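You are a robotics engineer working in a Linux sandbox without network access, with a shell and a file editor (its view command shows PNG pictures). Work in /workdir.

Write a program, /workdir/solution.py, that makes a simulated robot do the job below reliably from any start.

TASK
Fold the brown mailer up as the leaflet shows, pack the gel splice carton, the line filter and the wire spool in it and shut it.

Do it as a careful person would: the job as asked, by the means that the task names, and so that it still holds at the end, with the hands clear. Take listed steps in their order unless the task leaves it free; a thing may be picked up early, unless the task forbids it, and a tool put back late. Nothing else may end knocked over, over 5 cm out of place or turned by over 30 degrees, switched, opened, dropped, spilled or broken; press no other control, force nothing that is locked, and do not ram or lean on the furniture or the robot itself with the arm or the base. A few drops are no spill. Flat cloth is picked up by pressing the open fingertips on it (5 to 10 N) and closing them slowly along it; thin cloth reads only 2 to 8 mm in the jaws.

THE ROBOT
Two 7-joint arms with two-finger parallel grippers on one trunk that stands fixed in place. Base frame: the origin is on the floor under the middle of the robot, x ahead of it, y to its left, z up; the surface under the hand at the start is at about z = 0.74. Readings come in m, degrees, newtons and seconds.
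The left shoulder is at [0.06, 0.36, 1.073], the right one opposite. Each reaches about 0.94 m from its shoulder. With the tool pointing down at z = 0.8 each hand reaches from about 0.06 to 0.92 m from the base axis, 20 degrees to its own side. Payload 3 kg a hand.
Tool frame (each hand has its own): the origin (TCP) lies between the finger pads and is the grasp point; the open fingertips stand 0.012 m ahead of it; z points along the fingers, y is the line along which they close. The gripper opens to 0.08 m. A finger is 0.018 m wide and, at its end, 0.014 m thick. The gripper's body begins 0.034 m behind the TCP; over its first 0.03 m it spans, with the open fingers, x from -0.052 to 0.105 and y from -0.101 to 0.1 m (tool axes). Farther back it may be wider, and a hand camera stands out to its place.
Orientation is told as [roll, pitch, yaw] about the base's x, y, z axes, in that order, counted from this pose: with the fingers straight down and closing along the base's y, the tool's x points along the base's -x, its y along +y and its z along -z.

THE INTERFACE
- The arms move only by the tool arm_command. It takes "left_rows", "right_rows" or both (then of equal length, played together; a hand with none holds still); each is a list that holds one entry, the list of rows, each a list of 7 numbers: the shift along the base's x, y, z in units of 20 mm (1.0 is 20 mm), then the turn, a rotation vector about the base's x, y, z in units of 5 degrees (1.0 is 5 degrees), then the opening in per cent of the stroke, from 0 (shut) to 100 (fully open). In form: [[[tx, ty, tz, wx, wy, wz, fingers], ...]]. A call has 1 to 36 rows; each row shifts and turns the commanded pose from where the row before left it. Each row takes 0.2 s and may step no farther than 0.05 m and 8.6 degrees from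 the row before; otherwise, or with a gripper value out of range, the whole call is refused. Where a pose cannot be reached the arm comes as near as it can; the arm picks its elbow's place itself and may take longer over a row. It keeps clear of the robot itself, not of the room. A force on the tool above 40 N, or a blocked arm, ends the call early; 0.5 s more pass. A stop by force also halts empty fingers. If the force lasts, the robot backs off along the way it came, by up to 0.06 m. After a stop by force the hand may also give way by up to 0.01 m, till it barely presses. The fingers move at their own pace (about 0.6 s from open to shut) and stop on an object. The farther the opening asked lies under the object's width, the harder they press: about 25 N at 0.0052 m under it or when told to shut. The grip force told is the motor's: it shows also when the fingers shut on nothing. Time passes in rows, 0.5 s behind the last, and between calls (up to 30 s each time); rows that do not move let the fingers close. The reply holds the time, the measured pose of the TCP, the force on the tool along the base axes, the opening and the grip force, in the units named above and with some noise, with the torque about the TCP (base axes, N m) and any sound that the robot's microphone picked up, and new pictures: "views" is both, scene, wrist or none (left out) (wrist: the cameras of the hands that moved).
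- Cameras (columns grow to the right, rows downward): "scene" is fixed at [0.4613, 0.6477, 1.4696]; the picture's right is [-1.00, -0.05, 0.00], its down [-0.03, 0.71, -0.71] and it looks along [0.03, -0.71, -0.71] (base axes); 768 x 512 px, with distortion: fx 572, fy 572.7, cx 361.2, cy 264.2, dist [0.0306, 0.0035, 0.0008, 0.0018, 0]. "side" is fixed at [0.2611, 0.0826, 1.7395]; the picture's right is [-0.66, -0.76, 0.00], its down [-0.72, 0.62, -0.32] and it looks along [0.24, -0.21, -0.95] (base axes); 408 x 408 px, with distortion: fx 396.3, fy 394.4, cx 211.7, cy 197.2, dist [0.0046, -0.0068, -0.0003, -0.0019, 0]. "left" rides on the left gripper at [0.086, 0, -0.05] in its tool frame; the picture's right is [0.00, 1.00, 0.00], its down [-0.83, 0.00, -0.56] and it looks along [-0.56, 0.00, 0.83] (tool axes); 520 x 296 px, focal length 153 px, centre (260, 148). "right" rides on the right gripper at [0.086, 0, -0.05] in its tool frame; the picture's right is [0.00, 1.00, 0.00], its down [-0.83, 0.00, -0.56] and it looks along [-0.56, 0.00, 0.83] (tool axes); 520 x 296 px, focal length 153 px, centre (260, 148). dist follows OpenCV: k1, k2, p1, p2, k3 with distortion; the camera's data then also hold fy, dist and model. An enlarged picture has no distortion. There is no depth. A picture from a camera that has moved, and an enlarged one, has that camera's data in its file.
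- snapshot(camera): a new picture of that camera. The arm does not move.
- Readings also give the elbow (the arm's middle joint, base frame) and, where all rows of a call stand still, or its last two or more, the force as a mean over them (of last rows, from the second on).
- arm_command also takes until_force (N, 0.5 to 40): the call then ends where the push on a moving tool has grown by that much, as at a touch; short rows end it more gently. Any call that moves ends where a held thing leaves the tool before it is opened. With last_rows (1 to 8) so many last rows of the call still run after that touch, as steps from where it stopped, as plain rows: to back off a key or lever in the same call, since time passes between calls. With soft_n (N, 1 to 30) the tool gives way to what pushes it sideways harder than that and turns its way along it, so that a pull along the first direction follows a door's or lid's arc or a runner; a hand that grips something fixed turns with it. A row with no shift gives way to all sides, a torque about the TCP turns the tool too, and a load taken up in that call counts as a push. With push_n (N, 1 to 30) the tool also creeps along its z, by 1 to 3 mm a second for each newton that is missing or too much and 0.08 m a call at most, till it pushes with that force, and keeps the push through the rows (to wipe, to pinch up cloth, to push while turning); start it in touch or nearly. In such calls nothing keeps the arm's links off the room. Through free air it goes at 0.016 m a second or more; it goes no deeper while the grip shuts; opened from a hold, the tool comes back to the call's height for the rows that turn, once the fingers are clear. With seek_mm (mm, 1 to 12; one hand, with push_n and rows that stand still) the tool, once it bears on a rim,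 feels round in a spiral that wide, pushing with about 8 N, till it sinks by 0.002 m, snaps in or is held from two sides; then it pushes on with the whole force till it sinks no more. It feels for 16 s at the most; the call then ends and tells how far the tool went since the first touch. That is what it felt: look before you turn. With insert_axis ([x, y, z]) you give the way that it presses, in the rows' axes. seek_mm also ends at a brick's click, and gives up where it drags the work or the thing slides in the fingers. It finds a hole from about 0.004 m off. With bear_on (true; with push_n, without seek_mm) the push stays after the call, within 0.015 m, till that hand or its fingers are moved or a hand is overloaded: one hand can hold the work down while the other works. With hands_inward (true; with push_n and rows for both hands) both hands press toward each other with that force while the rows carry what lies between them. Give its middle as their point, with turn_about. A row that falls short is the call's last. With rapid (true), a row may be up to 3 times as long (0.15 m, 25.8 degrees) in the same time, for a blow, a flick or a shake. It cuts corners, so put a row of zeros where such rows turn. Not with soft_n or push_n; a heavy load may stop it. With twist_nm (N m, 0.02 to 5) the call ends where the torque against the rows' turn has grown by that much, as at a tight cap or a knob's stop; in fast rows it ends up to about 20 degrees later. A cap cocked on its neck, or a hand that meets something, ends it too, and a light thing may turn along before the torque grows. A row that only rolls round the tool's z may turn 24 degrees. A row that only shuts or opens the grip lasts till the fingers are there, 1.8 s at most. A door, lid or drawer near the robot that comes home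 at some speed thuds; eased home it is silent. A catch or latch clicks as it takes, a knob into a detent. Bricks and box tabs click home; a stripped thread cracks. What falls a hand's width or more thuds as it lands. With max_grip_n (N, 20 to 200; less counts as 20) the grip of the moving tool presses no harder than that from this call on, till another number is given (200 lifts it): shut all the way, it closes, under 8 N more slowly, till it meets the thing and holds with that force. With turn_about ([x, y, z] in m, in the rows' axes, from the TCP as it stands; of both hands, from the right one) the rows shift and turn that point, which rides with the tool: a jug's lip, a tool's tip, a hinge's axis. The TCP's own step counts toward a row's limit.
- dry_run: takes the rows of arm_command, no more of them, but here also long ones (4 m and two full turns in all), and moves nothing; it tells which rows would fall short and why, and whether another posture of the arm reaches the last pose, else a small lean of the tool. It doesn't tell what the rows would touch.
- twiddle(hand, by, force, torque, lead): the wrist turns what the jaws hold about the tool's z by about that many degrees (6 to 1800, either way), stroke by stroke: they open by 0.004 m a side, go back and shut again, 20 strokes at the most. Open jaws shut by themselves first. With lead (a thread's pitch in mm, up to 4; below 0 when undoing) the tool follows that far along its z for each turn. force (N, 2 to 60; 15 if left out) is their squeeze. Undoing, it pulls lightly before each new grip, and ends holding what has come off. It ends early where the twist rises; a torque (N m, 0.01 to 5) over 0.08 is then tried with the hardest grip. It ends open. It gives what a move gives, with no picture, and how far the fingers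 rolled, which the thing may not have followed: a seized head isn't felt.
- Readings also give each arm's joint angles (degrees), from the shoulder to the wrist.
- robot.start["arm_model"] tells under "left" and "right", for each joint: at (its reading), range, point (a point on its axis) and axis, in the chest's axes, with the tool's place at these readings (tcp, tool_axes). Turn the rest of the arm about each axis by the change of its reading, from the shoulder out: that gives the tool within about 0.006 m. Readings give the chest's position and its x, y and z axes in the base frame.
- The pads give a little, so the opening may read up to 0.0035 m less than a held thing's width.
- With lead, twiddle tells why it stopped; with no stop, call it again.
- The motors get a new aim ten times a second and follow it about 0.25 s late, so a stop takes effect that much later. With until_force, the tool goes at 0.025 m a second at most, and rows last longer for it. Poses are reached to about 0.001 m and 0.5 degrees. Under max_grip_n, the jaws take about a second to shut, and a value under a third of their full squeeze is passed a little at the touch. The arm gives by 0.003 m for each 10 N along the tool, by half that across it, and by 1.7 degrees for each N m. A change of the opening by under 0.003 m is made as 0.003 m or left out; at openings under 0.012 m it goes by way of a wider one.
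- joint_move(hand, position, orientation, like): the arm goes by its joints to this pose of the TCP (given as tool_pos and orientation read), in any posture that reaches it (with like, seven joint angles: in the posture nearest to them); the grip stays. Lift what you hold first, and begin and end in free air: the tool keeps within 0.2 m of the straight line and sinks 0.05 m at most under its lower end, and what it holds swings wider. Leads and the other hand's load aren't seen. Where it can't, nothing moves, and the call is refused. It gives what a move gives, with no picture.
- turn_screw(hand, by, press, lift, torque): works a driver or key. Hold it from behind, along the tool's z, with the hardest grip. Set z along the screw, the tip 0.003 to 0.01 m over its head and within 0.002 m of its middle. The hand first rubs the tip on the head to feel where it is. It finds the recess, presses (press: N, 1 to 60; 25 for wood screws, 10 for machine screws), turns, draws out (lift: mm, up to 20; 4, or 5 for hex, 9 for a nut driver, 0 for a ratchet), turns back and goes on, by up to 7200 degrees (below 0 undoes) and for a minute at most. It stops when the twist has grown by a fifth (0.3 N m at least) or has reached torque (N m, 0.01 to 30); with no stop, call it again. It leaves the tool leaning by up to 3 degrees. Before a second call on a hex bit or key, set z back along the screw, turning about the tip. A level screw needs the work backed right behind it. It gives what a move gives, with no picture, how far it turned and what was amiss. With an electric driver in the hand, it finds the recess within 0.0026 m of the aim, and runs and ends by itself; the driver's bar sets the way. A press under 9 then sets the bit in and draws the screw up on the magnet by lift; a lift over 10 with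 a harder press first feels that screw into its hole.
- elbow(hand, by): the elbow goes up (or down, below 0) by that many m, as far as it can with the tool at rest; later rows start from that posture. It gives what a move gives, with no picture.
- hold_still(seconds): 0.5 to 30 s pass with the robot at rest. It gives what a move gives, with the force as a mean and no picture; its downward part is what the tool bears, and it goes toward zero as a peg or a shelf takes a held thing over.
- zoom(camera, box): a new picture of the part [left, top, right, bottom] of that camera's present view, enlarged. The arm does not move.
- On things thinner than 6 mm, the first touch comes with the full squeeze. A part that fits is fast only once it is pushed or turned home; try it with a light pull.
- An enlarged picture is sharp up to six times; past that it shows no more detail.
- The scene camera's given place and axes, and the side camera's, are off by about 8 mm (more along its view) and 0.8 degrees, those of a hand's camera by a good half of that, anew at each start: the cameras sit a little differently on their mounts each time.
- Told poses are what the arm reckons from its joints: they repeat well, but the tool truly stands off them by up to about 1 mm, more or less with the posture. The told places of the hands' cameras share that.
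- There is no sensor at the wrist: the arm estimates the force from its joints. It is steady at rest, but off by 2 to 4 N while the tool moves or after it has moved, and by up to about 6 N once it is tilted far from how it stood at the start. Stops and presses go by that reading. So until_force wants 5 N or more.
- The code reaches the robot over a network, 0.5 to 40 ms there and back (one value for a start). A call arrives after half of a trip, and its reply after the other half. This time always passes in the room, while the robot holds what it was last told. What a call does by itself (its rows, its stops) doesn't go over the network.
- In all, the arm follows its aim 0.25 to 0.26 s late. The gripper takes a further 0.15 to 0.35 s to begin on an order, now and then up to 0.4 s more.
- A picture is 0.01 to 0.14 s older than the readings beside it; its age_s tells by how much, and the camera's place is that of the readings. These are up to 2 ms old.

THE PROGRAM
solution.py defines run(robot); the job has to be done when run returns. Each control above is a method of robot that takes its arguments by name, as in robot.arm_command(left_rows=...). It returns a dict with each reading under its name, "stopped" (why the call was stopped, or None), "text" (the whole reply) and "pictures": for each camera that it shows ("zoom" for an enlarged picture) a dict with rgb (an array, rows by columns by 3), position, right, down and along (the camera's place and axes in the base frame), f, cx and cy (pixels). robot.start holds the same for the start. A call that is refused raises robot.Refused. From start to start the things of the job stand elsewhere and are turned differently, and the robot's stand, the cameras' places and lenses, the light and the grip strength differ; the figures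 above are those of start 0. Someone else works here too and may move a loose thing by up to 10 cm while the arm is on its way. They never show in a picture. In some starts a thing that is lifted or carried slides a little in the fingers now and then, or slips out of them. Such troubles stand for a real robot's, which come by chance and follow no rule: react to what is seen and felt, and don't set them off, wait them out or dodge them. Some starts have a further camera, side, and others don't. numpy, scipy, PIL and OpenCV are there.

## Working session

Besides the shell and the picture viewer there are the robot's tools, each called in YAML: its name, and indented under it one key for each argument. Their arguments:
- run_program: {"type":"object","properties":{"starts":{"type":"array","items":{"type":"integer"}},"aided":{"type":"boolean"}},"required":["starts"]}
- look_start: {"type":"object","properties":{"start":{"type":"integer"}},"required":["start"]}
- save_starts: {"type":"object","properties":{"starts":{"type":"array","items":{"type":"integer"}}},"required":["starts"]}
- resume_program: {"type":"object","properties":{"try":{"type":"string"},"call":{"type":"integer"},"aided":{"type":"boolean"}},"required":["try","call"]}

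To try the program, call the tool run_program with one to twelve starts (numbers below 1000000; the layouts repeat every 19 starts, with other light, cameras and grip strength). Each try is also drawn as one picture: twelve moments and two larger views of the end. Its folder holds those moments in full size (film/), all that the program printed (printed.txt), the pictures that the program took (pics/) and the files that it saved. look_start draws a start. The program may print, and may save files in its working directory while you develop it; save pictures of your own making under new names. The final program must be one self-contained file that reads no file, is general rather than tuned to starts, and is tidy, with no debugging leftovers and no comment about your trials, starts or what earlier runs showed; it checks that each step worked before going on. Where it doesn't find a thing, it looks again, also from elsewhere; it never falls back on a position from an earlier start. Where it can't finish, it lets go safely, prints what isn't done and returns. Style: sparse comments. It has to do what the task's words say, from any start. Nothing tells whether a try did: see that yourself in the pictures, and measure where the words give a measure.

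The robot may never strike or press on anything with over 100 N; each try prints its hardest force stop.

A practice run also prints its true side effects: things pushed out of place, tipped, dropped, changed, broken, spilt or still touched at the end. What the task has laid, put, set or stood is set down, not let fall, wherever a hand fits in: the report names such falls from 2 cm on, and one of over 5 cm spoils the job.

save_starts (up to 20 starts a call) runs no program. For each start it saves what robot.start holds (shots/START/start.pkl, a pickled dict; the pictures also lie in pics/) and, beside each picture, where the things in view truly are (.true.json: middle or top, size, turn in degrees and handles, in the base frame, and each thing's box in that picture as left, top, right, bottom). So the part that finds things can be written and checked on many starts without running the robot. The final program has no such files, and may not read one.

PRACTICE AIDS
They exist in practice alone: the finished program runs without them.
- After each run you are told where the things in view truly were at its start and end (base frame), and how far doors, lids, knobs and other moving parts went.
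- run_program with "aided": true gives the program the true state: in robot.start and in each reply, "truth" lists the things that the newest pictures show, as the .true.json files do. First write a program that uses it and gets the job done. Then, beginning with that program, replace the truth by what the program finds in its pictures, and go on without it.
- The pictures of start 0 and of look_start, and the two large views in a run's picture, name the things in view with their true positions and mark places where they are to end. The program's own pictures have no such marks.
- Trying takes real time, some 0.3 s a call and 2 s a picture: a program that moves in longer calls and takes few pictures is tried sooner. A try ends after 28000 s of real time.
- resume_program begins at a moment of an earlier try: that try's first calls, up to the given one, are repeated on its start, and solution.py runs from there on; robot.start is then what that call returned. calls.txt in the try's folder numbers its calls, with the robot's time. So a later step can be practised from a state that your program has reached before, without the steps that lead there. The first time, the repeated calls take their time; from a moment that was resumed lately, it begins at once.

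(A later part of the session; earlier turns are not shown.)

```bash
cd /workdir && cat src/c_look.py src/d_place.py
```

```text
class Looker:
    """Keeps track of the table, the mailer and the parts."""
    ZOOM = [110, 0, 410, 200]

    def __init__(self, robot):
        self.robot, self.arms = robot, Arms(robot)
        self.eyes = {hand: Eye() for hand in HANDS}
        self.table = self.box = self.goal = None
        self.folds, self.under_way, self.places = {}, {}, {}

    def done(self, fold):
        return self.folds.get(fold, 0) > 60

    def view(self, hand):
        picture = self.robot.zoom(camera=hand, box=self.ZOOM)['pictures']['zoom']
        view = View(picture, self.eyes[hand], self.arms.measured(OTHER[hand]))
        return view.keep_to(self.table) if self.table else view

    def level(self, hand, at):
        return Frame(at, self.table.frame.axes).side(hand)

    def rest(self, hand):
        at = self.box.point(BLANK_MIDDLE)
        return self.level(hand, [max(at[0], 440), *at[1:]]).pose((310, -63, 240), Z, X - Y)

    def over(self, hand, pose):
        """Takes the hand above the pose by a way that stays high."""
        aim, high = self.arms.aim[hand], TABLE + 240
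        way = [shifted(aim, (high - aim.p[2]) * Z), shifted(pose, (high - pose.p[2]) * Z)]
        self.arms.travel({hand: [*way, pose] if self.folds and np.linalg.norm((aim.p - pose.p)[:2]) > 60 else [pose]})

    def retire(self, hand):
        rest = self.rest(hand)
        if np.linalg.norm(self.arms.aim[hand].p - rest.p) > 30:
            self.over(hand, rest)
        if self.arms.drift(hand) > 12:
            self.arms.set_posture(hand, rest)

    def use(self, *hands):
        for hand in sorted(HANDS, key=hands.count):
            if hand not in hands or self.arms.drift(hand) > 40:
                self.retire(hand)

    def look(self, hand, at, bearing, height=260, gap=None):
        """Bearing 0 looks from the robot's side, 90 from the hand's own side."""
        toward = blend(-Y, X, bearing)
        self.arms.travel({hand: [self.level(hand, at).pose((0.6 * height - 56) * toward + height * Z, Z, toward, gap)]})
        return self.view(hand)

    def survey(self):
        """Finds the table, the blank and the parts, and learns each camera's mount from three views of the blank."""
        for x in (500, 440, 560):
            self.table = None
            self.arms.travel({h: [Frame.on_table(x, 0, -90).side(h).pose((180, 0, 440), blend(Z, Y, 15), -Y, 80)] for h in HANDS})
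            wide = {hand: self.view(hand) for hand in HANDS}
            views = list(wide.values())
            self.table = table = find_table(views)
            middle = Frame(table.frame.point(((table.left + table.right) / 2, 180, 0)), table.frame.axes)
            self.box = search_mailer([view.keep_to(table) for view in views], middle, {}, 240, 180)
            if all(self.calibrate(hand, wide[hand]) for hand in HANDS):
                for view in views:
                    view.clear = view.unhidden.copy()
                self.table = find_table(views)
                return [view.keep_to(self.table) for view in views]
        raise Trouble('the flat blank is not found')

    def calibrate(self, hand, wide):
        self.arms.travel({OTHER[hand]: [self.rest(OTHER[hand])]})
        views = [wide] + [self.look(hand, self.box.point(BLANK_MIDDLE), bearing) for bearing in (-20, 100)]
        fit = fit_mailer(views, self.box, {}, calibrate=True)
        if fit.agree < 0.85:
            self.eyes[hand].mount[:] = 0
            return False
        self.box = fit.box
        return True

    def read(self, view, made):
        """The mailer as the view shows it; the folds just made may have sprung back."""
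        def fit_from(box, folds):
            return fit_mailer([view], box, folds, {name: 6 for name, angle in folds.items() if angle % 90})

        folds = {**self.folds, **made}
        fit = fit_from(self.box, folds)
        if fit.agree < 0.8:
            rough = search_mailer([view], self.box, folds, 140, 45 if folds else 180)
            fit = max(fit, fit_from(rough, folds), key=lambda f: f.agree)
        for name in made:
            trials = [{**fit.folds, name: angle} for angle in np.linspace(self.folds.get(name, 0), made[name], 6)[:-1]]
            best = min(trials, key=lambda trial: view.misfit(fit.box, trial))
            if view.misfit(fit.box, best) < 0.8 * view.misfit(fit.box, fit.folds) - 60:
                fit = fit_from(fit.box, best)
        return fit

    def locate(self, hand, bearings=(90, 50, 125), made=None):
        """Measures where the mailer stands and how its folds are set; returns the view."""
        at = self.box.point(40 * Z if self.done('back') else BLANK_MIDDLE)
        for bearing in bearings:
            view = self.look(hand, at, bearing)
            fit = self.read(view, made or {})
            if fit.agree >= 0.65:
                self.box, self.folds = fit.box, {name: angle for name, angle in fit.folds.items() if angle}
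                return view
        raise Trouble('the mailer does not look as it should')

    def expect(self, hand):
        self.locate(hand, made=self.under_way)
        for name, angle in self.under_way.items():
            if self.folds.get(name, 0) < angle - 12:
                raise Trouble('the %s fold does not hold' % name)

    def sees_inside(self, part, hand):
        """The filter shows only as a gap in the brown of its side of the floor."""
        floor = at_height(corners(np.arange(-72, -12 if part is FILTER else 72, 2), np.arange(-44, 45, 2)), 20)
        for bearings in ((90, 50), (70, 50), (110, 125)):
            view = self.locate(hand, bearings)
            mask = view.card < 0.5 if part is FILTER else view.tints[part.tint]
            if 4 * sample(mask, view.project(self.box.point(floor))).sum() > 500:
                return True
        return False

    def allowed(self, part):
        """Where on the table the part may be looked for."""
        def test(points):
            x, y, _ = self.table.frame.local(points).T
            free = (y > 5) & (y < 450) & (x > self.table.left - 40) & (x < self.table.right)
            if self.done('back'):
                free &= (np.abs(self.box.local(points)[:, :2]) > (100, 62)).any(1)
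            if part is FILTER and CARTON in self.places:
                free &= np.linalg.norm(points - self.places[CARTON].origin, axis=1) > 36
            return free
        return test

    def spot(self, part, views, near=None):
        """Notes where the views show the part, and tells whether they do."""
        centre, radius = (self.table.frame.point(220 * Y), 500) if near is None else (near, 130)
        place, fit = find_part(views, part, self.allowed(part), centre, radius)
        if fit > 0.7:
            self.places[part] = place
        return fit > 0.7

    def seek(self, part):
        """Looks the whole table over for the part."""
        for y, x in ((120, 250), (330, 250), (220, 60)):
            for hand in HANDS[::1 if part is SPOOL else -1]:
                self.use(hand)
                view = self.look(hand, self.level(hand, self.table.frame.origin).point((x, y, 0)), 60)
                if self.spot(part, [view]):
                    return
        raise Trouble('the %s is not found' % part.name)


Push = namedtuple('Push', 'fingers lean poses')
Grasp = namedtuple('Grasp', 'pose square possible')
Hold = namedtuple('Hold', 'hand p R square')
LEAFLET = 475
STAND = 190
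SCOOP_DEPTH = 101


def flat(points):
    return points[..., 0] + 1j * points[..., 1]


def spatial(points, z=0):
    return np.stack(np.broadcast_arrays(points.real, points.imag, z), -1)


BLANK_POINTS = np.concatenate([flat(along_outline(p.outline, 20)[0]) for p in PANELS.values()])
BLANK_HULL = flat(cv2.convexHull(np.vstack([p.outline for p in PANELS.values()]).astype(np.float32))[:, 0])


class Pusher:
    """Plans fingertip pushes on the flat blank's edges.

    Points are complex numbers in the table's frame, and a pose is the blank's origin and its turn (radians).
    """
    CENTRE, SPREAD = 54j, 142
    EDGES = [(200 - 46.5j, 1j), (200 + 46.5j, -1j), (226.5 - 25j, -1), (226.5 + 25j, -1), (131.8 - 80j, -1), (131.8 + 82j, -1),
             (62 - 117.7j, 1j), (30 - 117.7j, 1j), (72 + 242j, -1), (30 + 278.4j, -1j), (278.4j, -1j)]

    def __init__(self, table, arms, goal):
        self.table, self.arms, self.goal = table, arms, goal

    def near(self, origin, angle):
        miss = origin - self.goal
        return abs(miss.real) < 40 and abs(miss.imag) < 22 and abs(angle) < np.radians(10)

    def cost(self, origin, angle):
        miss = origin + self.CENTRE * (np.exp(1j * angle) - 1) - self.goal
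        return np.sqrt((miss.real / 3) ** 2 + miss.imag ** 2 + (self.SPREAD * wrap(angle, 2 * np.pi)) ** 2)

    def overstep(self, origin, angle):
        hull = origin[:, None] + np.exp(1j * angle)[:, None] * BLANK_HULL
        near = max(-80, STAND - self.table.frame.origin[0])
        out = [near - hull.imag, hull.imag - LEAFLET + 10, self.table.left - 40 - hull.real, hull.real - self.table.right - 30]
        drift = abs((origin + self.CENTRE * np.exp(1j * angle) - self.goal).real) - 45
        return np.max(out, (0, 2)).clip(0) + drift.clip(0)

    def options(self, origin, angle):
        """A steady push turns the blank about a fixed point, set by the lever about its centre of friction."""
        travel = np.r_[-9, 0:20:2, 20:250:10]
        for point, normal in self.EDGES + [(-np.conj(p), -np.conj(n)) for p, n in self.EDGES]:
            for slant in (-0.2, 0, 0.2):
                lever, force = point - self.CENTRE, normal * np.exp(1j * slant)
                spin = (np.conj(lever) * force).imag / self.SPREAD ** 2 + 1e-9
                pivot = self.CENTRE + 1j * force / spin
                turned = spin * travel.clip(0) / abs(force + 1j * spin * lever)
                heading = np.exp(1j * (angle + turned))
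                origins = origin + np.exp(1j * angle) * pivot - heading * pivot
                inward = heading * normal
                finger = origins + heading * point - inward * (14 * abs(inward.real) + 9 * abs(inward.imag) - travel.clip(None, 0))
                yield finger, origins, angle + turned

    def best(self, origin, angle):
        choices = []
        for finger, origins, angles in self.options(origin, angle):
            hand = 'right' if finger[0].real > origin.real else 'left'
            tcp = self.table.frame.point(spatial(finger, 13))
            barred = self.arms.strained(hand, Pose(tcp, DOWN), 18) | (tcp[:, 0] < STAND + 15) | (finger.imag > LEAFLET - 30)
            barred |= SIDE[hand] * (finger - origins).real < -110
            over = self.overstep(origins, angles)
            cost = self.cost(origins, angles) + 4 * (np.maximum.accumulate(over) - over[0]) + 1e6 * barred.cumsum()
            n = 3 + cost[2:].argmin()
            choices.append((cost[n - 1], Push({hand: finger[:n]}, 0, list(zip(origins[:n], wrap(angles[:n], 2 * np.pi))))))
        return min(choices, key=lambda c: c[0])[1]

    def square_up(self, origin, angle):
        """Two fingertips, one behind each side wall, leave the blank in line with them."""
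        outward = origin.imag < self.goal.imag
        way, fingers = 1j if outward else -1j, {}
        for hand, s in SIDE.items():
            finger = origin + np.exp(1j * angle) * (190 * s - 47 * way) - 9 * way
            end = finger.real + 1j * self.goal.imag - 56 * way
            fingers[hand] = end - way * np.linspace(12 + max(0, ((end - finger) / way).real), 0, 10)
        return Push(fingers, 25 * outward, [(origin.real + 1j * self.goal.imag, 0)])

    def plan(self, origin, angle, slack):
        pushes = []
        while not self.near(origin, angle) and len(pushes) < 14:
            pushes.append(self.best(origin, angle))
            origin, angle = pushes[-1].poses[-1]
        if max(abs(origin.imag - self.goal.imag), 70 * abs(angle)) > slack:
            pushes.append(self.square_up(origin, angle))
        return pushes


def gripper_blocks(gap):
    """Boxes in the tool's frame that hold the fingers, the body, the camera and the wrist."""
    half = gap / 2
    blocks = [((-21, 21), (-100, 100), (-64, -34)), ((-52, 32), (-100, 100), (-110, -42)), ((0, 102), (-16, 16), (-110, -35)),
              ((-55, 55), (-55, 55), (-300, -100))]
    for s in (-1, 1):
        blocks += [((-9, 9), sorted((s * half, s * (half + 14))), (-8, 12)), ((-11, 11), sorted((s * half, s * (half + 26))), (-34, -8))]
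    return np.array(blocks, float)


def clearance(pose, obstacles):
    blocks, points = gripper_blocks(pose.gap), Frame(pose.p, pose.R).local(obstacles)[:, None]
    out = np.maximum(blocks[..., 0] - points, points - blocks[..., 1])
    return (np.linalg.norm(out.clip(0), axis=2) + out.max(2).clip(None, 0)).min()


class Placer(Looker):
    """Brings the blank to the table's edge and handles the parts."""

    def side_of(self, point):
        return 'right' if self.table.frame.local(point)[0] > self.goal.real else 'left'

    def obstacles(self, but):
        points = [self.table.frame.point([(x, LEAFLET + z / 2, z) for x in range(-240, 280, 10) for z in range(0, 240, 20)])]
        points += [place.point(top_outline(part, grow)) for part, place in self.places.items() if part is not but for grow in (0, -10)]
        for name, frame in panel_frames(self.box, self.folds).items():
            outline = frame.point(at_height(along_outline(PANELS[name].outline, 8)[0], 1.5))
            points.append(outline[outline[:, 2] > TABLE + 8])
        return np.vstack(points)

    def grasp_on(self, part, place, hand):
        """The best grasp, and whether it is square: upright, across the part's width and not beyond its middle."""
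        obstacles, choices = self.obstacles(part), []
        for angle in range(0, 360, 30 if part is SPOOL else 90):
            yaw = wrap(place.yaw + angle)
            across = part is SPOOL or angle % 180 == 0
            gap = min(80, (part.width if across else part.length) + 16)
            for shift in (-6, 0, -13, 7, 14) if across and part is not SPOOL else (0,):
                for lean in (0, -12, 12, -24, 24, -36) if abs(yaw - 45 * SIDE[hand]) <= 110 else ():
                    frame = Frame.on_table(*place.origin[:2], yaw)
                    pose = frame.tips((shift, 0, 8.5), blend(Z, -X, lean), -X, gap)
                    flaws = 3 * (not across) + abs(lean) / 6 + abs(shift + 6) / 14 + abs(yaw - 40 * SIDE[hand]) / 200
                    score = min(clearance(pose, obstacles), 5) * 3 - flaws - 100 * self.arms.strained(hand, shifted(pose, 15 * Z))
                    choices.append((score, pose, across and not lean and shift <= 0))
        score, pose, square = max(choices, key=lambda c: c[0])
        return Grasp(pose, square, score > -25)

    def take(self, part):
        """Looks at the part from close by, grips it and makes sure that it is held."""
        arms = self.arms
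        for _ in range(6):
            place = self.places[part]
            hand = self.side_of(place.origin)
            hover = self.grasp_on(part, place, hand).pose
            self.use(hand)
            self.over(hand, shifted(hover, 115 * Z))
            if not self.spot(part, [self.view(hand)], place.origin):
                self.seek(part)
                continue
            place = self.places[part]
            grasp, square, possible = self.grasp_on(part, place, hand)
            if not possible or np.linalg.norm(grasp.p - hover.p) > 25 or np.linalg.norm(rotvec(grasp.R @ hover.R.T)) > 40:
                continue
            arms.travel({hand: [shifted(grasp, 60 * Z), shifted(grasp, 28 * Z)]})
            if arms.go(hand, grasp, step=4, until_force=10):
                width = part.width if grasp.gap < part.width + 17 else part.length
                arms.grip(hand, width - 6)
                if abs(arms.width(hand) - width + 1.3) < 2.8:
                    return Hold(hand, place.local(grasp.p), place.axes.T @ grasp.R, square)
                arms.grip(hand, grasp.gap)
            arms.go(hand, shifted(arms.aim[hand], 25 * Z), step=15)
        raise Trouble('the %s cannot be gripped' % part.name)

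    def holding(self, hold, place, lift=0):
        """The hand's pose with the held part at that place."""
        return Pose(place.point(hold.p + lift * Z), place.axes @ hold.R)

    def bare_place(self, part, hold, busy):
        """A place clear of the busy points where the held part can be set down and taken squarely."""
        arms, frame, hand = self.arms, self.table.frame, hold.hand
        spots = flat(corners(np.arange(self.table.left + 20, self.table.right - 42, 10), np.arange(50, LEAFLET - 45, 10)))
        room = abs(spots[:, None] - busy).min(1)
        for other, place in self.places.items():
            if other is not part:
                room = np.minimum(room, abs(spots - flat(frame.local(place.origin))) - 25)
        score = room.clip(None, 100) - 0.04 * abs(spots - flat(frame.local(self.places[part].origin)))
        obstacles = self.obstacles(part)
        yaw = min(frame.yaw + np.arange(90, 450, 30 if part is SPOOL else 180),
                  key=lambda yaw: abs(arms.yaw_and_lean(hand, turn(yaw * Z) @ hold.R)[0] - 10 * SIDE[hand]))
        for spot in spots[np.argsort(-score)]:
            place = Frame.on_table(*frame.point(spatial(spot))[:2], yaw)
            down = self.holding(hold, place)._replace(gap=arms.aim[hand].gap + 20)
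            if not any(arms.strained(hand, pose, 40) for pose in (down, down._replace(R=DOWN))) and clearance(down, obstacles) > 8:
                return place
        raise Trouble('there is no room for the %s' % part.name)

    def set_aside(self, part, hold, busy):
        arms, hand = self.arms, hold.hand
        place = self.bare_place(part, hold, busy)
        arms.go(hand, shifted(arms.aim[hand], 30 * Z), step=15)
        if arms.holds(hand):
            arms.travel({hand: [self.holding(hold, place, 30)]})
        if arms.holds(hand):
            arms.go(hand, self.holding(hold, place, 14), step=15)
            arms.go(hand, self.holding(hold, place, 0.5), step=3, until_force=8)
            self.places[part] = place
        arms.grip(hand, arms.aim[hand].gap + 20)
        arms.go(hand, shifted(arms.aim[hand], 40 * Z), step=20)
        self.over(hand, shifted(arms.aim[hand], 75 * Z))
        if not self.spot(part, [self.view(hand)], self.places[part].origin):
            self.seek(part)

    def work_zone(self):
        """Where the blank and the fingertips will sweep over the table while it is folded."""
        hands = np.array([240, 265, 285, 285 + 25j, 285 - 25j, 180 + 86j, 170 + 125j, 160 - 85j])
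        points = np.r_[BLANK_POINTS, hands, -hands.conj()]
        return np.concatenate([points + self.goal.real + 1j * y for y in np.linspace(SCOOP_DEPTH, self.depth, 4)])

    def place_blank(self):
        """Pushes the blank till its front wall overhangs the table's edge, first moving what lies in its way."""
        frame, pusher, parked, slack = self.table.frame, Pusher(self.table, self.arms, self.goal), [], 3
        for _ in range(30):
            pushes = pusher.plan(flat(frame.local(self.box.origin)), np.radians(wrap(self.box.yaw - frame.yaw)), slack)
            busy = np.concatenate([self.work_zone(), *[way for push in pushes for way in push.fingers.values()],
                                   *[o + np.exp(1j * a) * BLANK_POINTS for push in pushes for o, a in push.poses[::3]]])
            blocking = [part for part, place in self.places.items() if parked.count(part) < 2
                        and abs(flat(frame.local(place.origin)) - busy).min() < part.length / 2 + 22]
            hand = self.side_of(self.box.origin)
            if blocking:
                parked.append(blocking[0])
                self.set_aside(blocking[0], self.take(blocking[0]), busy)
            elif pushes:
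                self.push(pushes[0])
                hand = next(iter(pushes[0].fingers))
                slack += 0.5 * (len(pushes[0].fingers) > 1)
            else:
                return
            self.use(hand)
            self.locate(hand, (0, 60, 100))
        raise Trouble('the blank does not come to the table edge')

    def feel_table(self, hand, pose):
        """How far above the pose the fingertip meets something; 0 beyond the table's edge."""
        arms = self.arms
        arms.go(hand, shifted(pose, 12 * Z), step=10)
        if arms.go(hand, *[shifted(pose, z * Z) for z in range(5, -4, -1)], step=3, until_force=8):
            return 0
        arms.aim[hand] = arms.measured(hand)._replace(gap=0)
        return (arms.aim[hand].p - pose.p)[2]

    def push(self, push):
        """The fingertips keep just clear of the table, on which they would jam."""
        arms, up, ahead = self.arms, blend(Z, Y, push.lean), blend(Y, -Z, push.lean)
        ways = {hand: [self.table.frame.tips(p + 9 * (Y - ahead), up, -Y, 0) for p in spatial(way)] for hand, way in push.fingers.items()}
        self.use(*ways)
        arms.travel({hand: [shifted(way[0], 70 * Z), shifted(way[0], 30 * Z)] for hand, way in ways.items()})
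        floor = {hand: self.feel_table(hand, way[0]) for hand, way in ways.items()}
        if max(floor.values()) < 2:
            with suppress(Trouble):
                arms.move({hand: [shifted(pose, (floor[hand] + 1.4) * Z) for pose in way] for hand, way in ways.items()}, step=5, until_force=14)
        arms.move({hand: [shifted(arms.aim[hand], 30 * Z)] for hand in ways}, step=15)

    def set_up(self):
        views = self.survey()
        table = self.table
        self.goal = np.clip((table.left + table.right) / 2 - 35, -25, 25) + 1j * SCOOP_DEPTH
        self.depth = np.clip(440 - table.frame.origin[0], 78, 150)
        for part in PARTS:
            if not self.spot(part, views):
                self.seek(part)
```

```bash
cd /workdir && cat src/b_vision.py && cat dev/hook.py && cat dev/lg dev/sum
```

```text
Panel = namedtuple('Panel', 'parent outward hinge outline')


def cut_blank():
    """The flat blank's panels, parents first; each folds up about a hinge that far along outward."""
    def symmetric(*half):
        return np.array([*half, *[(-x, y) for x, y in half[::-1] if x]])

    panels = {
        'base': Panel(None, None, 0, symmetric((88.3, -51.5), (88.3, 51.5))),
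        'front': Panel('base', -Y, 51.5, symmetric((85, -51.5), (85, -117.7), (11.3, -117.7), (8, -109.7), (0, -106.4))),
        'back': Panel('base', Y, 51.5, symmetric((85, 51.5), (85, 118.4))),
        'lid': Panel('back', Y, 118.4, symmetric((77.1, 118.4), (77.1, 218))),
        'tuck': Panel('lid', Y, 218, symmetric((72, 218), (72, 257), (69, 268), (61, 276), (50, 278.4)))}
    ear = np.array([(85, 53.5), (127, 54), (131.8, 58.5), (131.8, 100), (106, 115.2), (85, 115.3)])
    wing = np.array([(77.1, 121), (100, 128), (120, 145.5), (134.4, 162.5), (134.4, 191), (77.1, 211)])
    for hand, s in SIDE.items():
        def strip(a, b, near, far):
            return np.array([(a, -near), (b, -far), (b, far), (a, near)])

        for name, parent, hinge, outline in (
                ('front ear', 'front', 85, ear * [1, -1]), ('back ear', 'back', 85, ear), ('wing', 'lid', 77.1, wing),
                ('outer', 'base', 88.3, strip(88.3, 155.2, 52.5, 52.5)), ('top', hand + ' outer', 155.2, strip(155.2, 162.1, 48, 48)),
                ('inner', hand + ' top', 162.1, strip(162.1, 226.5, 48, 45.5))):
            panels[hand + ' ' + name] = Panel(parent, s * X, hinge, outline * [s, 1])
    return panels


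PANELS = cut_blank()
BLANK_MIDDLE = np.array([0, 43.0, 0])
Table = namedtuple('Table', 'frame left right')
Match = namedtuple('Match', 'names points uv normals offset found')
Fit = namedtuple('Fit', 'box folds agree')
Part = namedtuple('Part', 'name length width height tint stripes')
CARTON = Part('gel splice carton', 66, 44, 17, 'blue', (('blue', -11), ('white', 19)))
FILTER = Part('line filter', 56, 36, 18, 'white', (('white', -15), ('white', 15)))
SPOOL = Part('wire spool', 50, 50, 17, 'red', (('red', -9), ('red', 9)))
PARTS = (CARTON, FILTER, SPOOL)


def panel_frames(box, folds):
    frames = {}
    for name, (parent, outward, hinge, _) in PANELS.items():
        frames[name] = frames.get(parent, box)
        if folds.get(name):
            frames[name] = frames[name].turned(hinge * outward + 1.5 * Z, folds[name] * np.cross(outward, Z))
    return frames


def at_height(points, z):
    return np.c_[points, np.full(len(points), z)]


def along_outline(outline, spacing):
    """Evenly spaced points on a polygon, with the direction of its side at each."""
    points, ways = [], []
    for a, b in zip(outline, np.roll(outline, -1, 0)):
        n = max(1, int(np.linalg.norm(b - a) / spacing))
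        points += [a + (b - a) * (i + 0.5) / n for i in range(n)]
        ways += [unit(b - a)] * n
    return np.array(points), np.array(ways)


def corners(*spans):
    return np.array(np.meshgrid(*spans), float).reshape(len(spans), -1).T


def sample(image, uv):
    """The image's values at these pixels; 0 outside it."""
    image, count = np.asarray(image, np.float32), uv[..., 0].size
    rows = np.resize(uv.astype(np.float32), (count // 1024 + 1, 1024, 2))
    values = cv2.remap(image, rows, None, cv2.INTER_LINEAR).reshape(-1, *image.shape[2:])
    return values[:count].reshape(uv.shape[:-1] + image.shape[2:])


def fill(mask, uv, value=1):
    cv2.fillPoly(mask, [np.round(8 * np.clip(uv, -9000, 9000)).astype(np.int32)], value, shift=3)


class Eye:
    """What is learnt of a hand camera: the shift and turn that correct its told place, and how it shows the table."""

    def __init__(self):
        self.mount, self.table = np.zeros(6), None


class View:
    """A hand camera's picture, less what the fingers and the other hand hide."""
    HAND = (((-14, 14), (-66, 66), (-34, 14)), ((-54, 34), (-104, 104), (-110, -32)),
            ((0, 108), (-20, 20), (-110, -32)), ((-60, 60), (-60, 60), (-300, -100)))
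    FINGER_SLOPE = 0.34

    def __init__(self, picture, eye, other=None):
        self.told = Frame(1000 * np.array(picture['position']), np.c_[picture['right'], picture['down'], picture['along']])
        self.f, self.centre = picture['f'], np.array([picture['cx'], picture['cy']]) - 0.5
        self.rgb = picture['rgb'].astype(np.float32)
        self.mount = eye.mount
        self.shape = self.rgb.shape[:2]
        self.pixels = np.dstack(np.meshgrid(np.arange(self.shape[1]), np.arange(self.shape[0])))
        self.clear = (self.pixels[..., 1] < self.centre[1] + self.FINGER_SLOPE * self.f).astype(np.uint8)
        for spans in self.HAND if other else ():
            block = Frame(other.p, other.R).point(corners(*spans))
            if self.camera().local(block)[:, 2].min() > 5:
                fill(self.clear, cv2.convexHull(self.project(block).astype(np.float32))[:, 0], 0)
        self.unhidden = self.clear.copy()
        self.balance(eye)

    def balance(self, eye):
        """Tells each pixel's colour against the table's, which is the commonest near-grey in the picture."""
        logs = np.log(self.rgb + 8)
        mix = np.array([[1, 0, -1], [-0.5, 1, -0.5], [1 / 3, 1 / 3, 1 / 3]], np.float32)
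        tones = logs @ mix.T
        spot = self.on_plane(self.pixels)
        near = tones[(self.clear > 0) & (np.abs(spot[..., 0] - 580) < 300) & (np.abs(spot[..., 1]) < 400)]
        if eye.table is None:
            eye.table = np.median(near[(np.abs(near[:, 0]) < 0.3) & (near[:, 2] > np.log(60))], 0)
        table = eye.table
        for _ in range(3):
            grey = near[(np.abs(near - table) < (0.1, 0.05, 0.4)).all(1)]
            table = np.median(grey, 0) if len(grey) > 3000 else table
        self.tones = tones - table
        warm, green, light = np.moveaxis(self.tones, 2, 0)
        self.grey = (np.abs(warm) < 0.18) & (np.abs(green) < 0.1) & (light > -0.8)
        self.card = np.clip(warm / 0.45, 0, 1) * np.clip(2 + 10 * green, 0, 1)
        self.tints = {'red': (green < -0.2) & (warm > 0.45), 'blue': (warm < -0.42) & (light < -0.2),
                      'white': (np.abs(warm) < 0.25) & self.labelled(light.astype(np.float32))}

    def labelled(self, light):
        """A white label is lighter than the table around it; in the hand's shadow only its print shows."""
        def window(mm):
            return np.ones((max(3, int(mm * self.f / (self.told.origin[2] - TABLE)) | 1),) * 2, np.uint8)

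        bare, size = (self.grey & (self.clear > 0)).astype(np.float32), window(160).shape
        around = cv2.blur(light * bare, size) / (cv2.blur(bare, size) + 0.01)
        strokes = cv2.morphologyEx(cv2.GaussianBlur(light, (0, 0), 0.7), cv2.MORPH_BLACKHAT, window(10)) > 0.1
        return (light > around + 0.08) | (cv2.dilate(strokes.astype(np.uint8), window(10)) > 0)

    def keep_to(self, table):
        """Leaves out what is not seen against the table: the floor is as brown as the card."""
        x, y, _ = np.moveaxis(table.frame.local(self.on_plane(self.pixels)), 2, 0)
        self.clear &= (y > 3) & (x < table.right - 3) & (x > table.left - 70)
        return self

    def camera(self, mount=None):
        mount = self.mount if mount is None else mount
        return Frame(self.told.point(mount[:3]), self.told.axes @ turn(mount[3:]))

    def project(self, points, mount=None):
        p = self.camera(mount).local(points)
        return self.centre + self.f * p[..., :2] / np.maximum(p[..., 2:], 1)

    def on_plane(self, uv, height=0):
        camera = self.camera()
        slopes = (uv - self.centre) / self.f
        rays = np.concatenate([slopes, np.ones_like(slopes[..., :1])], -1) @ camera.axes.T
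        return camera.origin + rays * (TABLE + height - camera.origin[2]) / np.minimum(rays[..., 2:], -1e-3)

    def silhouette(self, box, folds):
        mask = np.zeros(self.shape, np.uint8)
        for name, frame in panel_frames(box, folds).items():
            for z in (0, 1.5, 3):
                fill(mask, self.project(frame.point(at_height(PANELS[name].outline, z))))
        return mask

    def misfit(self, box, folds):
        """How many pixels speak against the mailer standing so."""
        mask = self.silhouette(box, folds)
        near = cv2.dilate(mask, np.ones((121, 121))) & self.clear
        wrong = near & np.where(mask, self.grey, self.card > 0.6)
        return int(cv2.morphologyEx(wrong.astype(np.uint8), cv2.MORPH_OPEN, np.ones((3, 3))).sum())

    def find_steps(self, image, uv, normals, reach):
        """Along each normal: how far away the image drops most steeply, and by how much."""
        offsets = np.arange(-2 * np.ceil(reach) - 5, 2 * np.ceil(reach) + 6) / 2
        profile = sample(image, uv[:, None] + offsets[:, None] * normals[:, None])
        kernel = np.array([[1, 2, 3, 3, 0, -3, -3, -2, -1]], np.float32) / 9
        drop = cv2.filter2D(profile, -1, kernel)[:, 4:-4]
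        offsets = offsets[4:-4]
        best = 1 + np.argmax((drop - 0.25 * np.abs(offsets) / reach)[:, 1:-1], 1)
        a, b, c = (drop[np.arange(len(uv)), best + i] for i in (-1, 0, 1))
        return offsets[best] + 0.25 * np.clip((a - c) / np.minimum(a - 2 * b + c, -1e-6), -2, 2), b

    def match_outline(self, box, folds, reach):
        """Pairs the points of the mailer's outline that should show against the table with the edges seen."""
        frames, mask = panel_frames(box, folds), self.silhouette(box, folds)
        names, points, uv, ways = [], [], [], []
        for name, panel in PANELS.items():
            flat, way = along_outline(panel.outline, 5)
            faces = [at_height(flat, z) for z in (0, 3)]
            low, high = (self.project(frames[name].point(face)) for face in faces)
            side = self.project(frames[name].point(faces[0] + at_height(way, 0))) - low
            normal = side[:, ::-1] * [1, -1] / np.linalg.norm(side, axis=1, keepdims=True).clip(1e-9)
            for n in (normal, -normal):
                upper = (((high - low) * n).sum(1) > 0)[:, None]
                names += [name] * len(flat)
                points.append(np.where(upper, faces[1], faces[0]))
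                uv.append(np.where(upper, high, low))
                ways.append(n)
        names, points, uv, normals = np.array(names), np.vstack(points), np.vstack(uv), np.vstack(ways)
        beyond = uv[:, None] + np.array([1.5, 3, 4.5])[:, None] * normals[:, None]
        keep = (sample(mask, beyond).max(1) < 0.5) & (sample(mask, uv - 2 * normals) > 0.5)
        keep &= (sample(self.clear, uv - 3 * normals) > 0.99) & (sample(self.clear, beyond[:, 2]) > 0.99)
        names, points, uv, normals = names[keep], points[keep], uv[keep], normals[keep]
        if not keep.any():
            raise Trouble('the mailer is not in view')
        scale = self.f / np.linalg.norm(box.origin - self.told.origin)
        offset, drop = self.find_steps(self.card, uv, normals, max(2, reach * scale))
        return Match(names, points, uv + offset[:, None] * normals, normals / scale, offset / scale, drop > 0.35)


def fit_mailer(views, box, folds, loose=None, calibrate=False, reaches=(20, 14, 9, 6, 4, 3)):
    """Moves the mailer, its loose folds (name: spread) and perhaps the camera's mount till the outline lies on the edges seen."""
    loose = loose or {}
    spread = np.array([100, 100, 50, *loose.values(), *([4, 4, 4, 0.5, 0.5, 0.5] if calibrate else [])], float)

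    def state(v):
        moved = Frame(box.point([v[0], v[1], 0]), box.axes @ turn(v[2] * Z))
        return moved, {**folds, **{n: folds.get(n, 0) + d for n, d in zip(loose, v[3:])}}, v[-6:] if calibrate else None

    def errors(v, matches):
        moved, bent, mount = state(v)
        frames = panel_frames(moved, bent)
        origins, axes = (np.array([getattr(f, key) for f in frames.values()]) for key in ('origin', 'axes'))
        out = []
        for view, (index, m) in zip(views, matches):
            points = origins[index] + np.einsum('nij,nj->ni', axes[index], m.points)
            out.append(((view.project(points, mount) - m.uv) * m.normals).sum(1)[m.found])
        return np.concatenate(out)

    v = np.zeros(len(spread))
    for reach in reaches:
        matches = [view.match_outline(*state(v)[:2], reach) for view in views]
        matches = [(np.array([list(PANELS).index(n) for n in m.names]), m) for m in matches]
        for _ in range(3):
            e = errors(v, matches)
            slopes = np.array([errors(v + 0.01 * d, matches) - e for d in np.eye(len(v))]).T / 0.01
            weight = 0.2 / (1 + (4 * e / reach) ** 2)
            v -= np.linalg.solve(slopes.T * weight @ slopes + np.diag(spread ** -2), slopes.T * weight @ e + v / spread ** 2)
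        if calibrate:
            views[0].mount[:] = v[-6:]
    moved, bent, _ = state(v)
    matches = [view.match_outline(moved, bent, 4) for view in views]
    return Fit(moved, bent, np.concatenate([m.found & (np.abs(m.offset) < 2.5) for m in matches]).mean())


def seen(views, images, points):
    """The mean of the views' images at these points; 0 where none of them sees the point."""
    total = count = 0
    for view, image in zip(views, images):
        value, clear = np.moveaxis(sample(np.dstack([image, view.clear]), view.project(points)), -1, 0)
        total, count = total + value * (clear > 0.99), count + (clear > 0.99)
    return total / np.maximum(count, 1)


def scan(score, centre, radius, step, yaws):
    """The best frame, and its score, among a grid of places and turns."""
    places = centre + at_height(corners(*[np.arange(-radius, radius + 1, step)] * 2), 0)
    scores = np.array([score(places[:, None], turn(yaw * Z)) for yaw in yaws])
    i, j = np.unravel_index(scores.argmax(), scores.shape)
    return Frame(places[j], turn(yaws[i] * Z)), scores[i, j]


def find_table(views):
    """The bare table top: a frame on its front edge with y away from the robot, and its two ends."""
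    cells = np.dstack(np.broadcast_arrays(*np.meshgrid(np.arange(150, 900, 4), np.arange(-700, 700, 4)), TABLE))
    grey = (seen(views, [v.grey for v in views], cells) > 0.6).astype(np.uint8)
    grey = cv2.morphologyEx(grey, cv2.MORPH_OPEN, np.ones((5, 5)))
    rows = np.flatnonzero(grey.any(1))
    if len(rows) < 60:
        raise Trouble('the table is not in view')
    x, y, _ = cells[rows, grey[rows].argmax(1)].T
    lines = corners(np.arange(150, 550, 2), np.arange(-0.3, 0.3, 0.005))
    a, b = lines[(np.abs(x - lines[:, :1] - lines[:, 1:] * y) < 4).sum(1).argmax()]
    frame = fit_edge(views, Frame.on_table(a, 0, -90 - np.degrees(np.arctan(b))))
    x, y, _ = frame.local(cells[grey > 0]).T
    count, bins = np.histogram(x[(y > 10) & (y < 330)], np.arange(-700, 700, 8))
    return Table(frame, *bins[np.flatnonzero(count > 0.3 * count.max())[[0, -1]] + (0, 1)])


def fit_edge(views, frame):
    line = at_height(corners(np.arange(-450, 450, 5), [0]), 0)
    for reach in (4, 2):
        found = []
        for view in views:
            uv, inner = (view.project(frame.point(line + d)) for d in (0, Y))
            normals = (uv - inner) / np.linalg.norm(uv - inner, axis=1, keepdims=True).clip(1e-9)
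            offset, drop = view.find_steps(view.grey, uv, normals, reach)
            keep = (drop > 0.7) & (sample(view.clear, uv + 5 * normals) * sample(view.clear, uv - 5 * normals) > 0.99)
            found.append(frame.local(view.on_plane(uv + offset[:, None] * normals))[keep])
        x, y, _ = np.vstack(found).T
        if len(x) < 20 or np.ptp(x) < 300:
            break
        a, b = least_squares(lambda v: v[0] + v[1] * x - y, (0, 0), loss='cauchy').x
        frame = Frame(frame.point(a * Y), frame.axes @ turn(np.degrees(np.arctan(b)) * Z))
    return frame


def search_mailer(views, guess, folds, radius, swing):
    """Roughly where the mailer, so folded, covers the brown in the views and leaves the rest free."""
    inside, outside = [], []
    for name, frame in panel_frames(guess, folds).items():
        outline = PANELS[name].outline
        points, ways = along_outline(outline, 40)
        out = 12 * ways[:, ::-1] * [1, -1] * np.sign(cv2.contourArea(outline.astype(np.float32), True))
        inside.append(frame.point(at_height(points - out, 1.5)))
        outside.append(frame.point(at_height(points + out, 1.5)))
    inside, outside = np.vstack(inside), np.vstack(outside)
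    if folds:
        rim = sample(views[0].silhouette(guess, folds), views[0].project(outside)) == 0
    else:
        rim = np.array([not covered(guess.local(p)) for p in outside])
    points = guess.local(np.vstack([inside[rim], outside[rim]])) - BLANK_MIDDLE
    votes = [np.sign(view.card - 0.45) for view in views]

    def score(places, R):
        return seen(views, votes, places + points @ R.T) @ np.repeat([1, -1], rim.sum())

    middle, _ = scan(score, guess.point(BLANK_MIDDLE), radius, 14, guess.yaw + np.arange(-swing, swing + 1, 7.5))
    middle, _ = scan(score, middle.origin, 16, 4, middle.yaw + np.arange(-8, 9, 2))
    return Frame(middle.point(-BLANK_MIDDLE), middle.axes)


def covered(point):
    return any(cv2.pointPolygonTest(p.outline.astype(np.float32), tuple(point[:2]), False) >= 0 for p in PANELS.values())


def top_outline(part, grow=0):
    if part is SPOOL:
        angles = np.arange(0, 360, 15)
        return at_height((part.width / 2 + grow) * np.c_[cos(angles), sin(angles)], part.height)
    points, ways = along_outline(corners((-0.5, 0.5), (-0.5, 0.5))[[0, 1, 3, 2]] * [part.length, part.width], 7)
    return at_height(points + grow * ways[:, ::-1] * [1, -1], part.height)


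def shows(view, part, places, R):
    """The share of the part's colours that is seen on its top, if it lies so."""
    lines = [(tint, at_height(corners(np.linspace(-0.3, 0.3, 9) * part.length * (0.7 if part is SPOOL else 1), [y]), part.height))
             for tint, y in part.stripes]
    return np.mean([sample(view.tints[tint], view.project(places + line @ R.T)).mean(-1) for tint, line in lines], 0)


def find_part(views, part, allowed, centre, radius):
    """The frame under a part's middle, x along its length, and how well the part fits there."""
    images = [view.tints[part.tint] for view in views]
    disc = at_height(corners(*[np.arange(-15, 16, 6)] * 2), part.height)
    ring = top_outline(SPOOL, 25)
    places = centre + at_height(corners(*[np.arange(-radius, radius + 1, 5)] * 2), 0)
    inside, around = (seen(views, images, places[:, None] + points).mean(1) for points in (disc, ring))
    share = (inside - around) * allowed(places)
    found = [(None, 0)]
    while share.max() > 0.3 and len(found) < 5:
        rough = places[share.argmax()]
        view = max(views, key=lambda v: (sample(v.clear, v.project(rough + ring)).mean().round(1), -np.linalg.norm(v.told.origin - rough)))
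        found.append(fit_part(view, part, rough))
        share *= np.linalg.norm(places - rough, axis=1) > 40
    return max(found, key=lambda f: f[1])


def fit_part(view, part, rough):
    blur = max(1.5, 1.2 * np.linalg.norm(view.told.origin - rough) / view.f)
    inner, outer = (top_outline(part, d - 5.5 * (part is SPOOL)) for d in (-blur, blur))

    def outline(places, R):
        a, b = (sample(view.tones, view.project(places + points @ R.T)) for points in (inner, outer))
        step = {CARTON: np.linalg.norm(a - b, axis=2), FILTER: (a - b)[..., 2], SPOOL: (a - b)[..., 0]}[part]
        return (step / (np.abs(step) + 0.25)).mean(1) + 0.25 * shows(view, part, places, R)

    turns = {CARTON: 360, FILTER: 180, SPOOL: 0}[part]
    place, _ = scan(outline, rough, 20, 2, np.arange(0, turns + 1, 5))
    return scan(outline, place.origin, 3, 0.75, place.yaw + (np.arange(-5, 6) if turns else np.zeros(1)))


import pickle, traceback
np.set_printoptions(precision=1, suppress=True, linewidth=200, legacy='1.25')
def things(r): return {t['name'].replace('brown mailer ', ''): t for t in r.get('truth') or []}
NAMES = {'front': 'front wall', 'back': 'back wall', 'lid': 'lid', 'tuck': 'tuck flap'}
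for h in HANDS: NAMES.update({h + ' front ear': h + ' front ear', h + ' back ear': h + ' back ear', h + ' wing': h + ' lid wing', h + ' outer': h + ' outer wall', h + ' top': h + ' wall top', h + ' inner': h + ' inner wall'})
def short(n): return ''.join(w[0] for w in n.split()).upper() if ' ' in n else n
class Spy:
    def __init__(s, r): s.r = r; s.start = r.start; s.Refused = r.Refused; s.n = 0; s.T = {}; s.cams = None
    def __getattr__(s, k):
        def f(**kw):
            try: out = getattr(s.r, k)(**kw); s.n += 1
            except s.Refused as e: log('   REFUSED', s.n, k, str(e)[:200]); raise
            if k == 'zoom': s.T = things(out); s.pic = out['pictures']['zoom']
            if out.get('stopped'): LOG.append(f"   ! {s.n} {out['stopped'][11:74]}")
            for l in out['text'].split('\n'):
                if 'heard' in l or 'out of reach' in l: LOG.append(f'   ! {s.n} {l[:300]}')
            if k == 'joint_move': log('   joint_move', s.n, kw['hand'], s.job.arms.last[kw['hand'] + '_joint angles'], out[kw['hand'] + '_joint angles'])
            if k in ('arm_command', 'joint_move'): open('joints.txt', 'a').write(repr((s.n, [f.name for f in traceback.extract_stack()][-7:-1], out['left_joint angles'], out['right_joint angles'])) + '\n')
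            if k == 'arm_command' and s.cams: s.trace(out, kw)
            return out
        return f
    def trace(s, out, kw):
        T = {}
        for c in s.cams.split(): T.update(things(s.r.snapshot(camera=c))); s.n += 1
        m = T.get('brown mailer'); b = s.job.box; e = ''
        if m: e = 'box %s %.1f t%.0f' % (b.local(np.array(m['centre']) * 1000).round().astype(int), wrap(m['yaw'] - b.yaw), m.get('tilt', 0))
        f = ' '.join('%s=%.0f' % (short(n), T[t]['now']) for n, t in NAMES.items() if abs(T.get(t, {}).get('now', 0)) > 2 and not ('wing' in n and T[t]['now'] < 12) and not (('ear' in n or 'outer' in n) and abs(T[t]['now'] - 91) < 4))
        h = ' '.join('%s%s w%.1f/%.0f F%s' % (h[0], b.local(np.array(out[h + '_tool_pos']) * 1000).round().astype(int), out[h + '_width'] * 1000, out[h + '_grasp_force'], (np.array(out[h + '_contact_force']) @ b.axes).round().astype(int)) for h in HANDS)
        g = ' '.join('%s@%s' % (short(n), b.local(np.array(T[NAMES[n]]['centre']) * 1000).round().astype(int)) for n in SHOW if NAMES[n] in T)
        log('    .%d' % s.n, h, e, f, g)
LOG = []; SHOW = ['lid']
def log(*a): LOG.append(' '.join(' '.join(map(str, a)).replace('[ ', '[').replace('array', '').split())); open('log.txt', 'w').write('\n'.join(LOG))
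import sys
_print = print
def print(*a):
    e = sys.exc_info()[2]; log('PRINT', *a, [f'{f.name}:{f.lineno}' for f in traceback.extract_tb(e)][1:] if e else ''); _print(*a)
_find_part = find_part
def find_part(*a):
    out = _find_part(*a); find_part.q = round(out[1], 2); return out
class Dev(Job):
    def read(s, view, made):
        fit = super().read(view, made)
        T = s.robot.T; m = T.get('brown mailer'); e = ''
        if m: e = 'err %s %.1f' % (-fit.box.local(np.array(m['centre']) * 1000)[:2], wrap(fit.box.yaw - m['yaw']))
        f = ' '.join('%s=%.0f' % (short(n), a) + ('/%.0f' % T[NAMES[n]]['now'] if 'now' in T.get(NAMES[n], {}) else '') for n, a in fit.folds.items() if a and (a != 90 or n in made) and not ('ear' in n and 86 < a < 97 and n not in made))
        items = ' '.join('%s%s%.0f' % (p.name[0], fit.box.local(np.array(T[p.name]['centre']) * 1000).round().astype(int), wrap(T[p.name]['yaw'] - fit.box.yaw - 90, 180)) + (' t%.0f' % T[p.name]['tilt'] if T[p.name].get('tilt', 0) > 3 else '') for p in PARTS if p.name in T and s.done('left inner') and abs(fit.box.local(np.array(T[p.name]['centre']) * 1000)).max() < 100)
        log('  %d seen' % s.robot.n, s.table.frame.local(fit.box.origin)[:2], '%.1f a%.2f m%d' % (wrap(fit.box.yaw - s.table.frame.yaw), fit.agree, view.misfit(fit.box, fit.folds)), e, f, items)
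        pickle.dump((s.robot.pic, view.mount, view.clear, fit.box.origin, fit.box.axes, fit.folds, T), open('v%03d.pkl' % s.robot.n, 'wb'))
        return fit
    def push(s, p): log('  push', {h: np.round(w[0]) for h, w in p.fingers.items()}, np.round(p.poses[-1][0]), round(np.degrees(p.poses[-1][1]))); super().push(p)
    def feel_table(s, h, p): z = super().feel_table(h, p); log('   floor', h, round(z, 1)); return z
    def set_aside(s, p, h, b): a = s.table.frame.local(s.places[p].origin); super().set_aside(p, h, b); log('  park', p.name, a[:2], s.table.frame.local(s.places[p].origin)[:2])
    def spot(s, p, views, near=None):
        ok = super().spot(p, views, near); t = s.robot.T.get(p.name)
        log('  %d spot' % s.robot.n, p.name, ok and s.places[p].origin[:2], find_part.q, t and ok and (s.places[p].origin - np.array(t['centre']) * 1000)[:2]); return ok
    def dump(s, name):
        s.arms.wait(0.5); log('##', s.robot.n, name, 't%.0f' % s.arms.last['time_s'])
        state = {k: v for k, v in s.__dict__.items() if k not in ('robot', 'arms') and not callable(v)}
        open('state%03d.txt' % s.robot.n, 'w').write(repr(pack_state((state, s.arms.aim, s.arms.clicks, s.robot.n))))
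def pack_state(x):
    if isinstance(x, Part): return ('P', PARTS.index(x))
    if isinstance(x, (Frame, Eye)): return ('O', type(x).__name__, pack_state(x.__dict__))
    if isinstance(x, tuple): return ('T', type(x).__name__, [pack_state(v) for v in x])
    if isinstance(x, dict): return ('D', [(pack_state(k), pack_state(v)) for k, v in x.items()])
    if isinstance(x, np.ndarray): return ('A', x.tolist())
    return ('V', x.item() if isinstance(x, np.generic) else x)
def load_state(x):
    k = x[0]
    if k == 'P': return PARTS[x[1]]
    if k == 'O': o = object.__new__(globals()[x[1]]); o.__dict__.update(load_state(x[2])); return o
    if k == 'T': v = [load_state(i) for i in x[2]]; return tuple(v) if x[1] == 'tuple' else globals()[x[1]](*v)
    if k == 'D': return {load_state(a): load_state(b) for a, b in x[1]}
    return np.array(x[1]) if k == 'A' else x[1]
def run(robot):
    j = Dev(Spy(robot)); j.robot.job = j
    def traced(f, cams):
        def g(*a, **k):
            old = j.robot.cams; j.robot.cams = cams.replace('H', str(a[0]) if a else '').replace('O', OTHER.get(a[0], '') if a and isinstance(a[0], str) else '')
            try: return f(*a, **k)
            finally: j.robot.cams = old
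        return g
    for name, cams in (TRACE or {}).items(): setattr(j, name, traced(getattr(j, name), cams))
    try:
        if STATE:
            d, j.arms.aim, j.arms.clicks, j.robot.n = load_state(STATE); j.__dict__.update(d); j.arms.unsure = set(); j.under_way = {}
        if 'exp' in globals(): exp(j, j.arms)
        todo = list(enumerate(j.steps(), -1))
        for i, step in (todo[:1] if not STATE else []) + todo[FIRST + 1:LAST + 2]:
            if not j.attempt(*step): j.clear_off(); raise Trouble('failed: ' + step[0])
            if i < 0: log('table', j.table[1:], j.table.frame.origin[0].round(1), j.goal, j.depth)
            j.dump(f'{step[0]} -> {i + 1}')
        log('DONE')
    except Exception as e:
        log('TROUBLE', j.robot.n, repr(e), [f'{f.name}:{f.lineno}' for f in traceback.extract_tb(e.__traceback__)][1:])
    _print(LOG[-1])
#!/bin/bash
cd /workdir; if [ -z "$1" ] || [ "$1" = - ]; then d=$(ls -d runs/* | tail -1); else d=$(ls -d runs/$(printf %03d $1)_*$2 | head -1); fi; echo $d; cat $d/log.txt; echo
#!/bin/bash
# sum RUN: one line per start, with all that was unusual
cd /workdir; for d in runs/$(printf %03d $1)_*; do f=$d/log.txt
echo "== ${d##*_} push$(grep -c '^push' $f) park$(grep -c '^park' $f) $(grep -m1 -o 'front=[0-9/]*' $f) $(grep '## ' $f | sed -n 2p | grep -o 't[0-9]*$') $(tail -1 $f | cut -c1-80)"
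grep 'PRINT\|REFUSED\|limit\|blocked\|reach\|thud' $f | cut -c1-150; done
```

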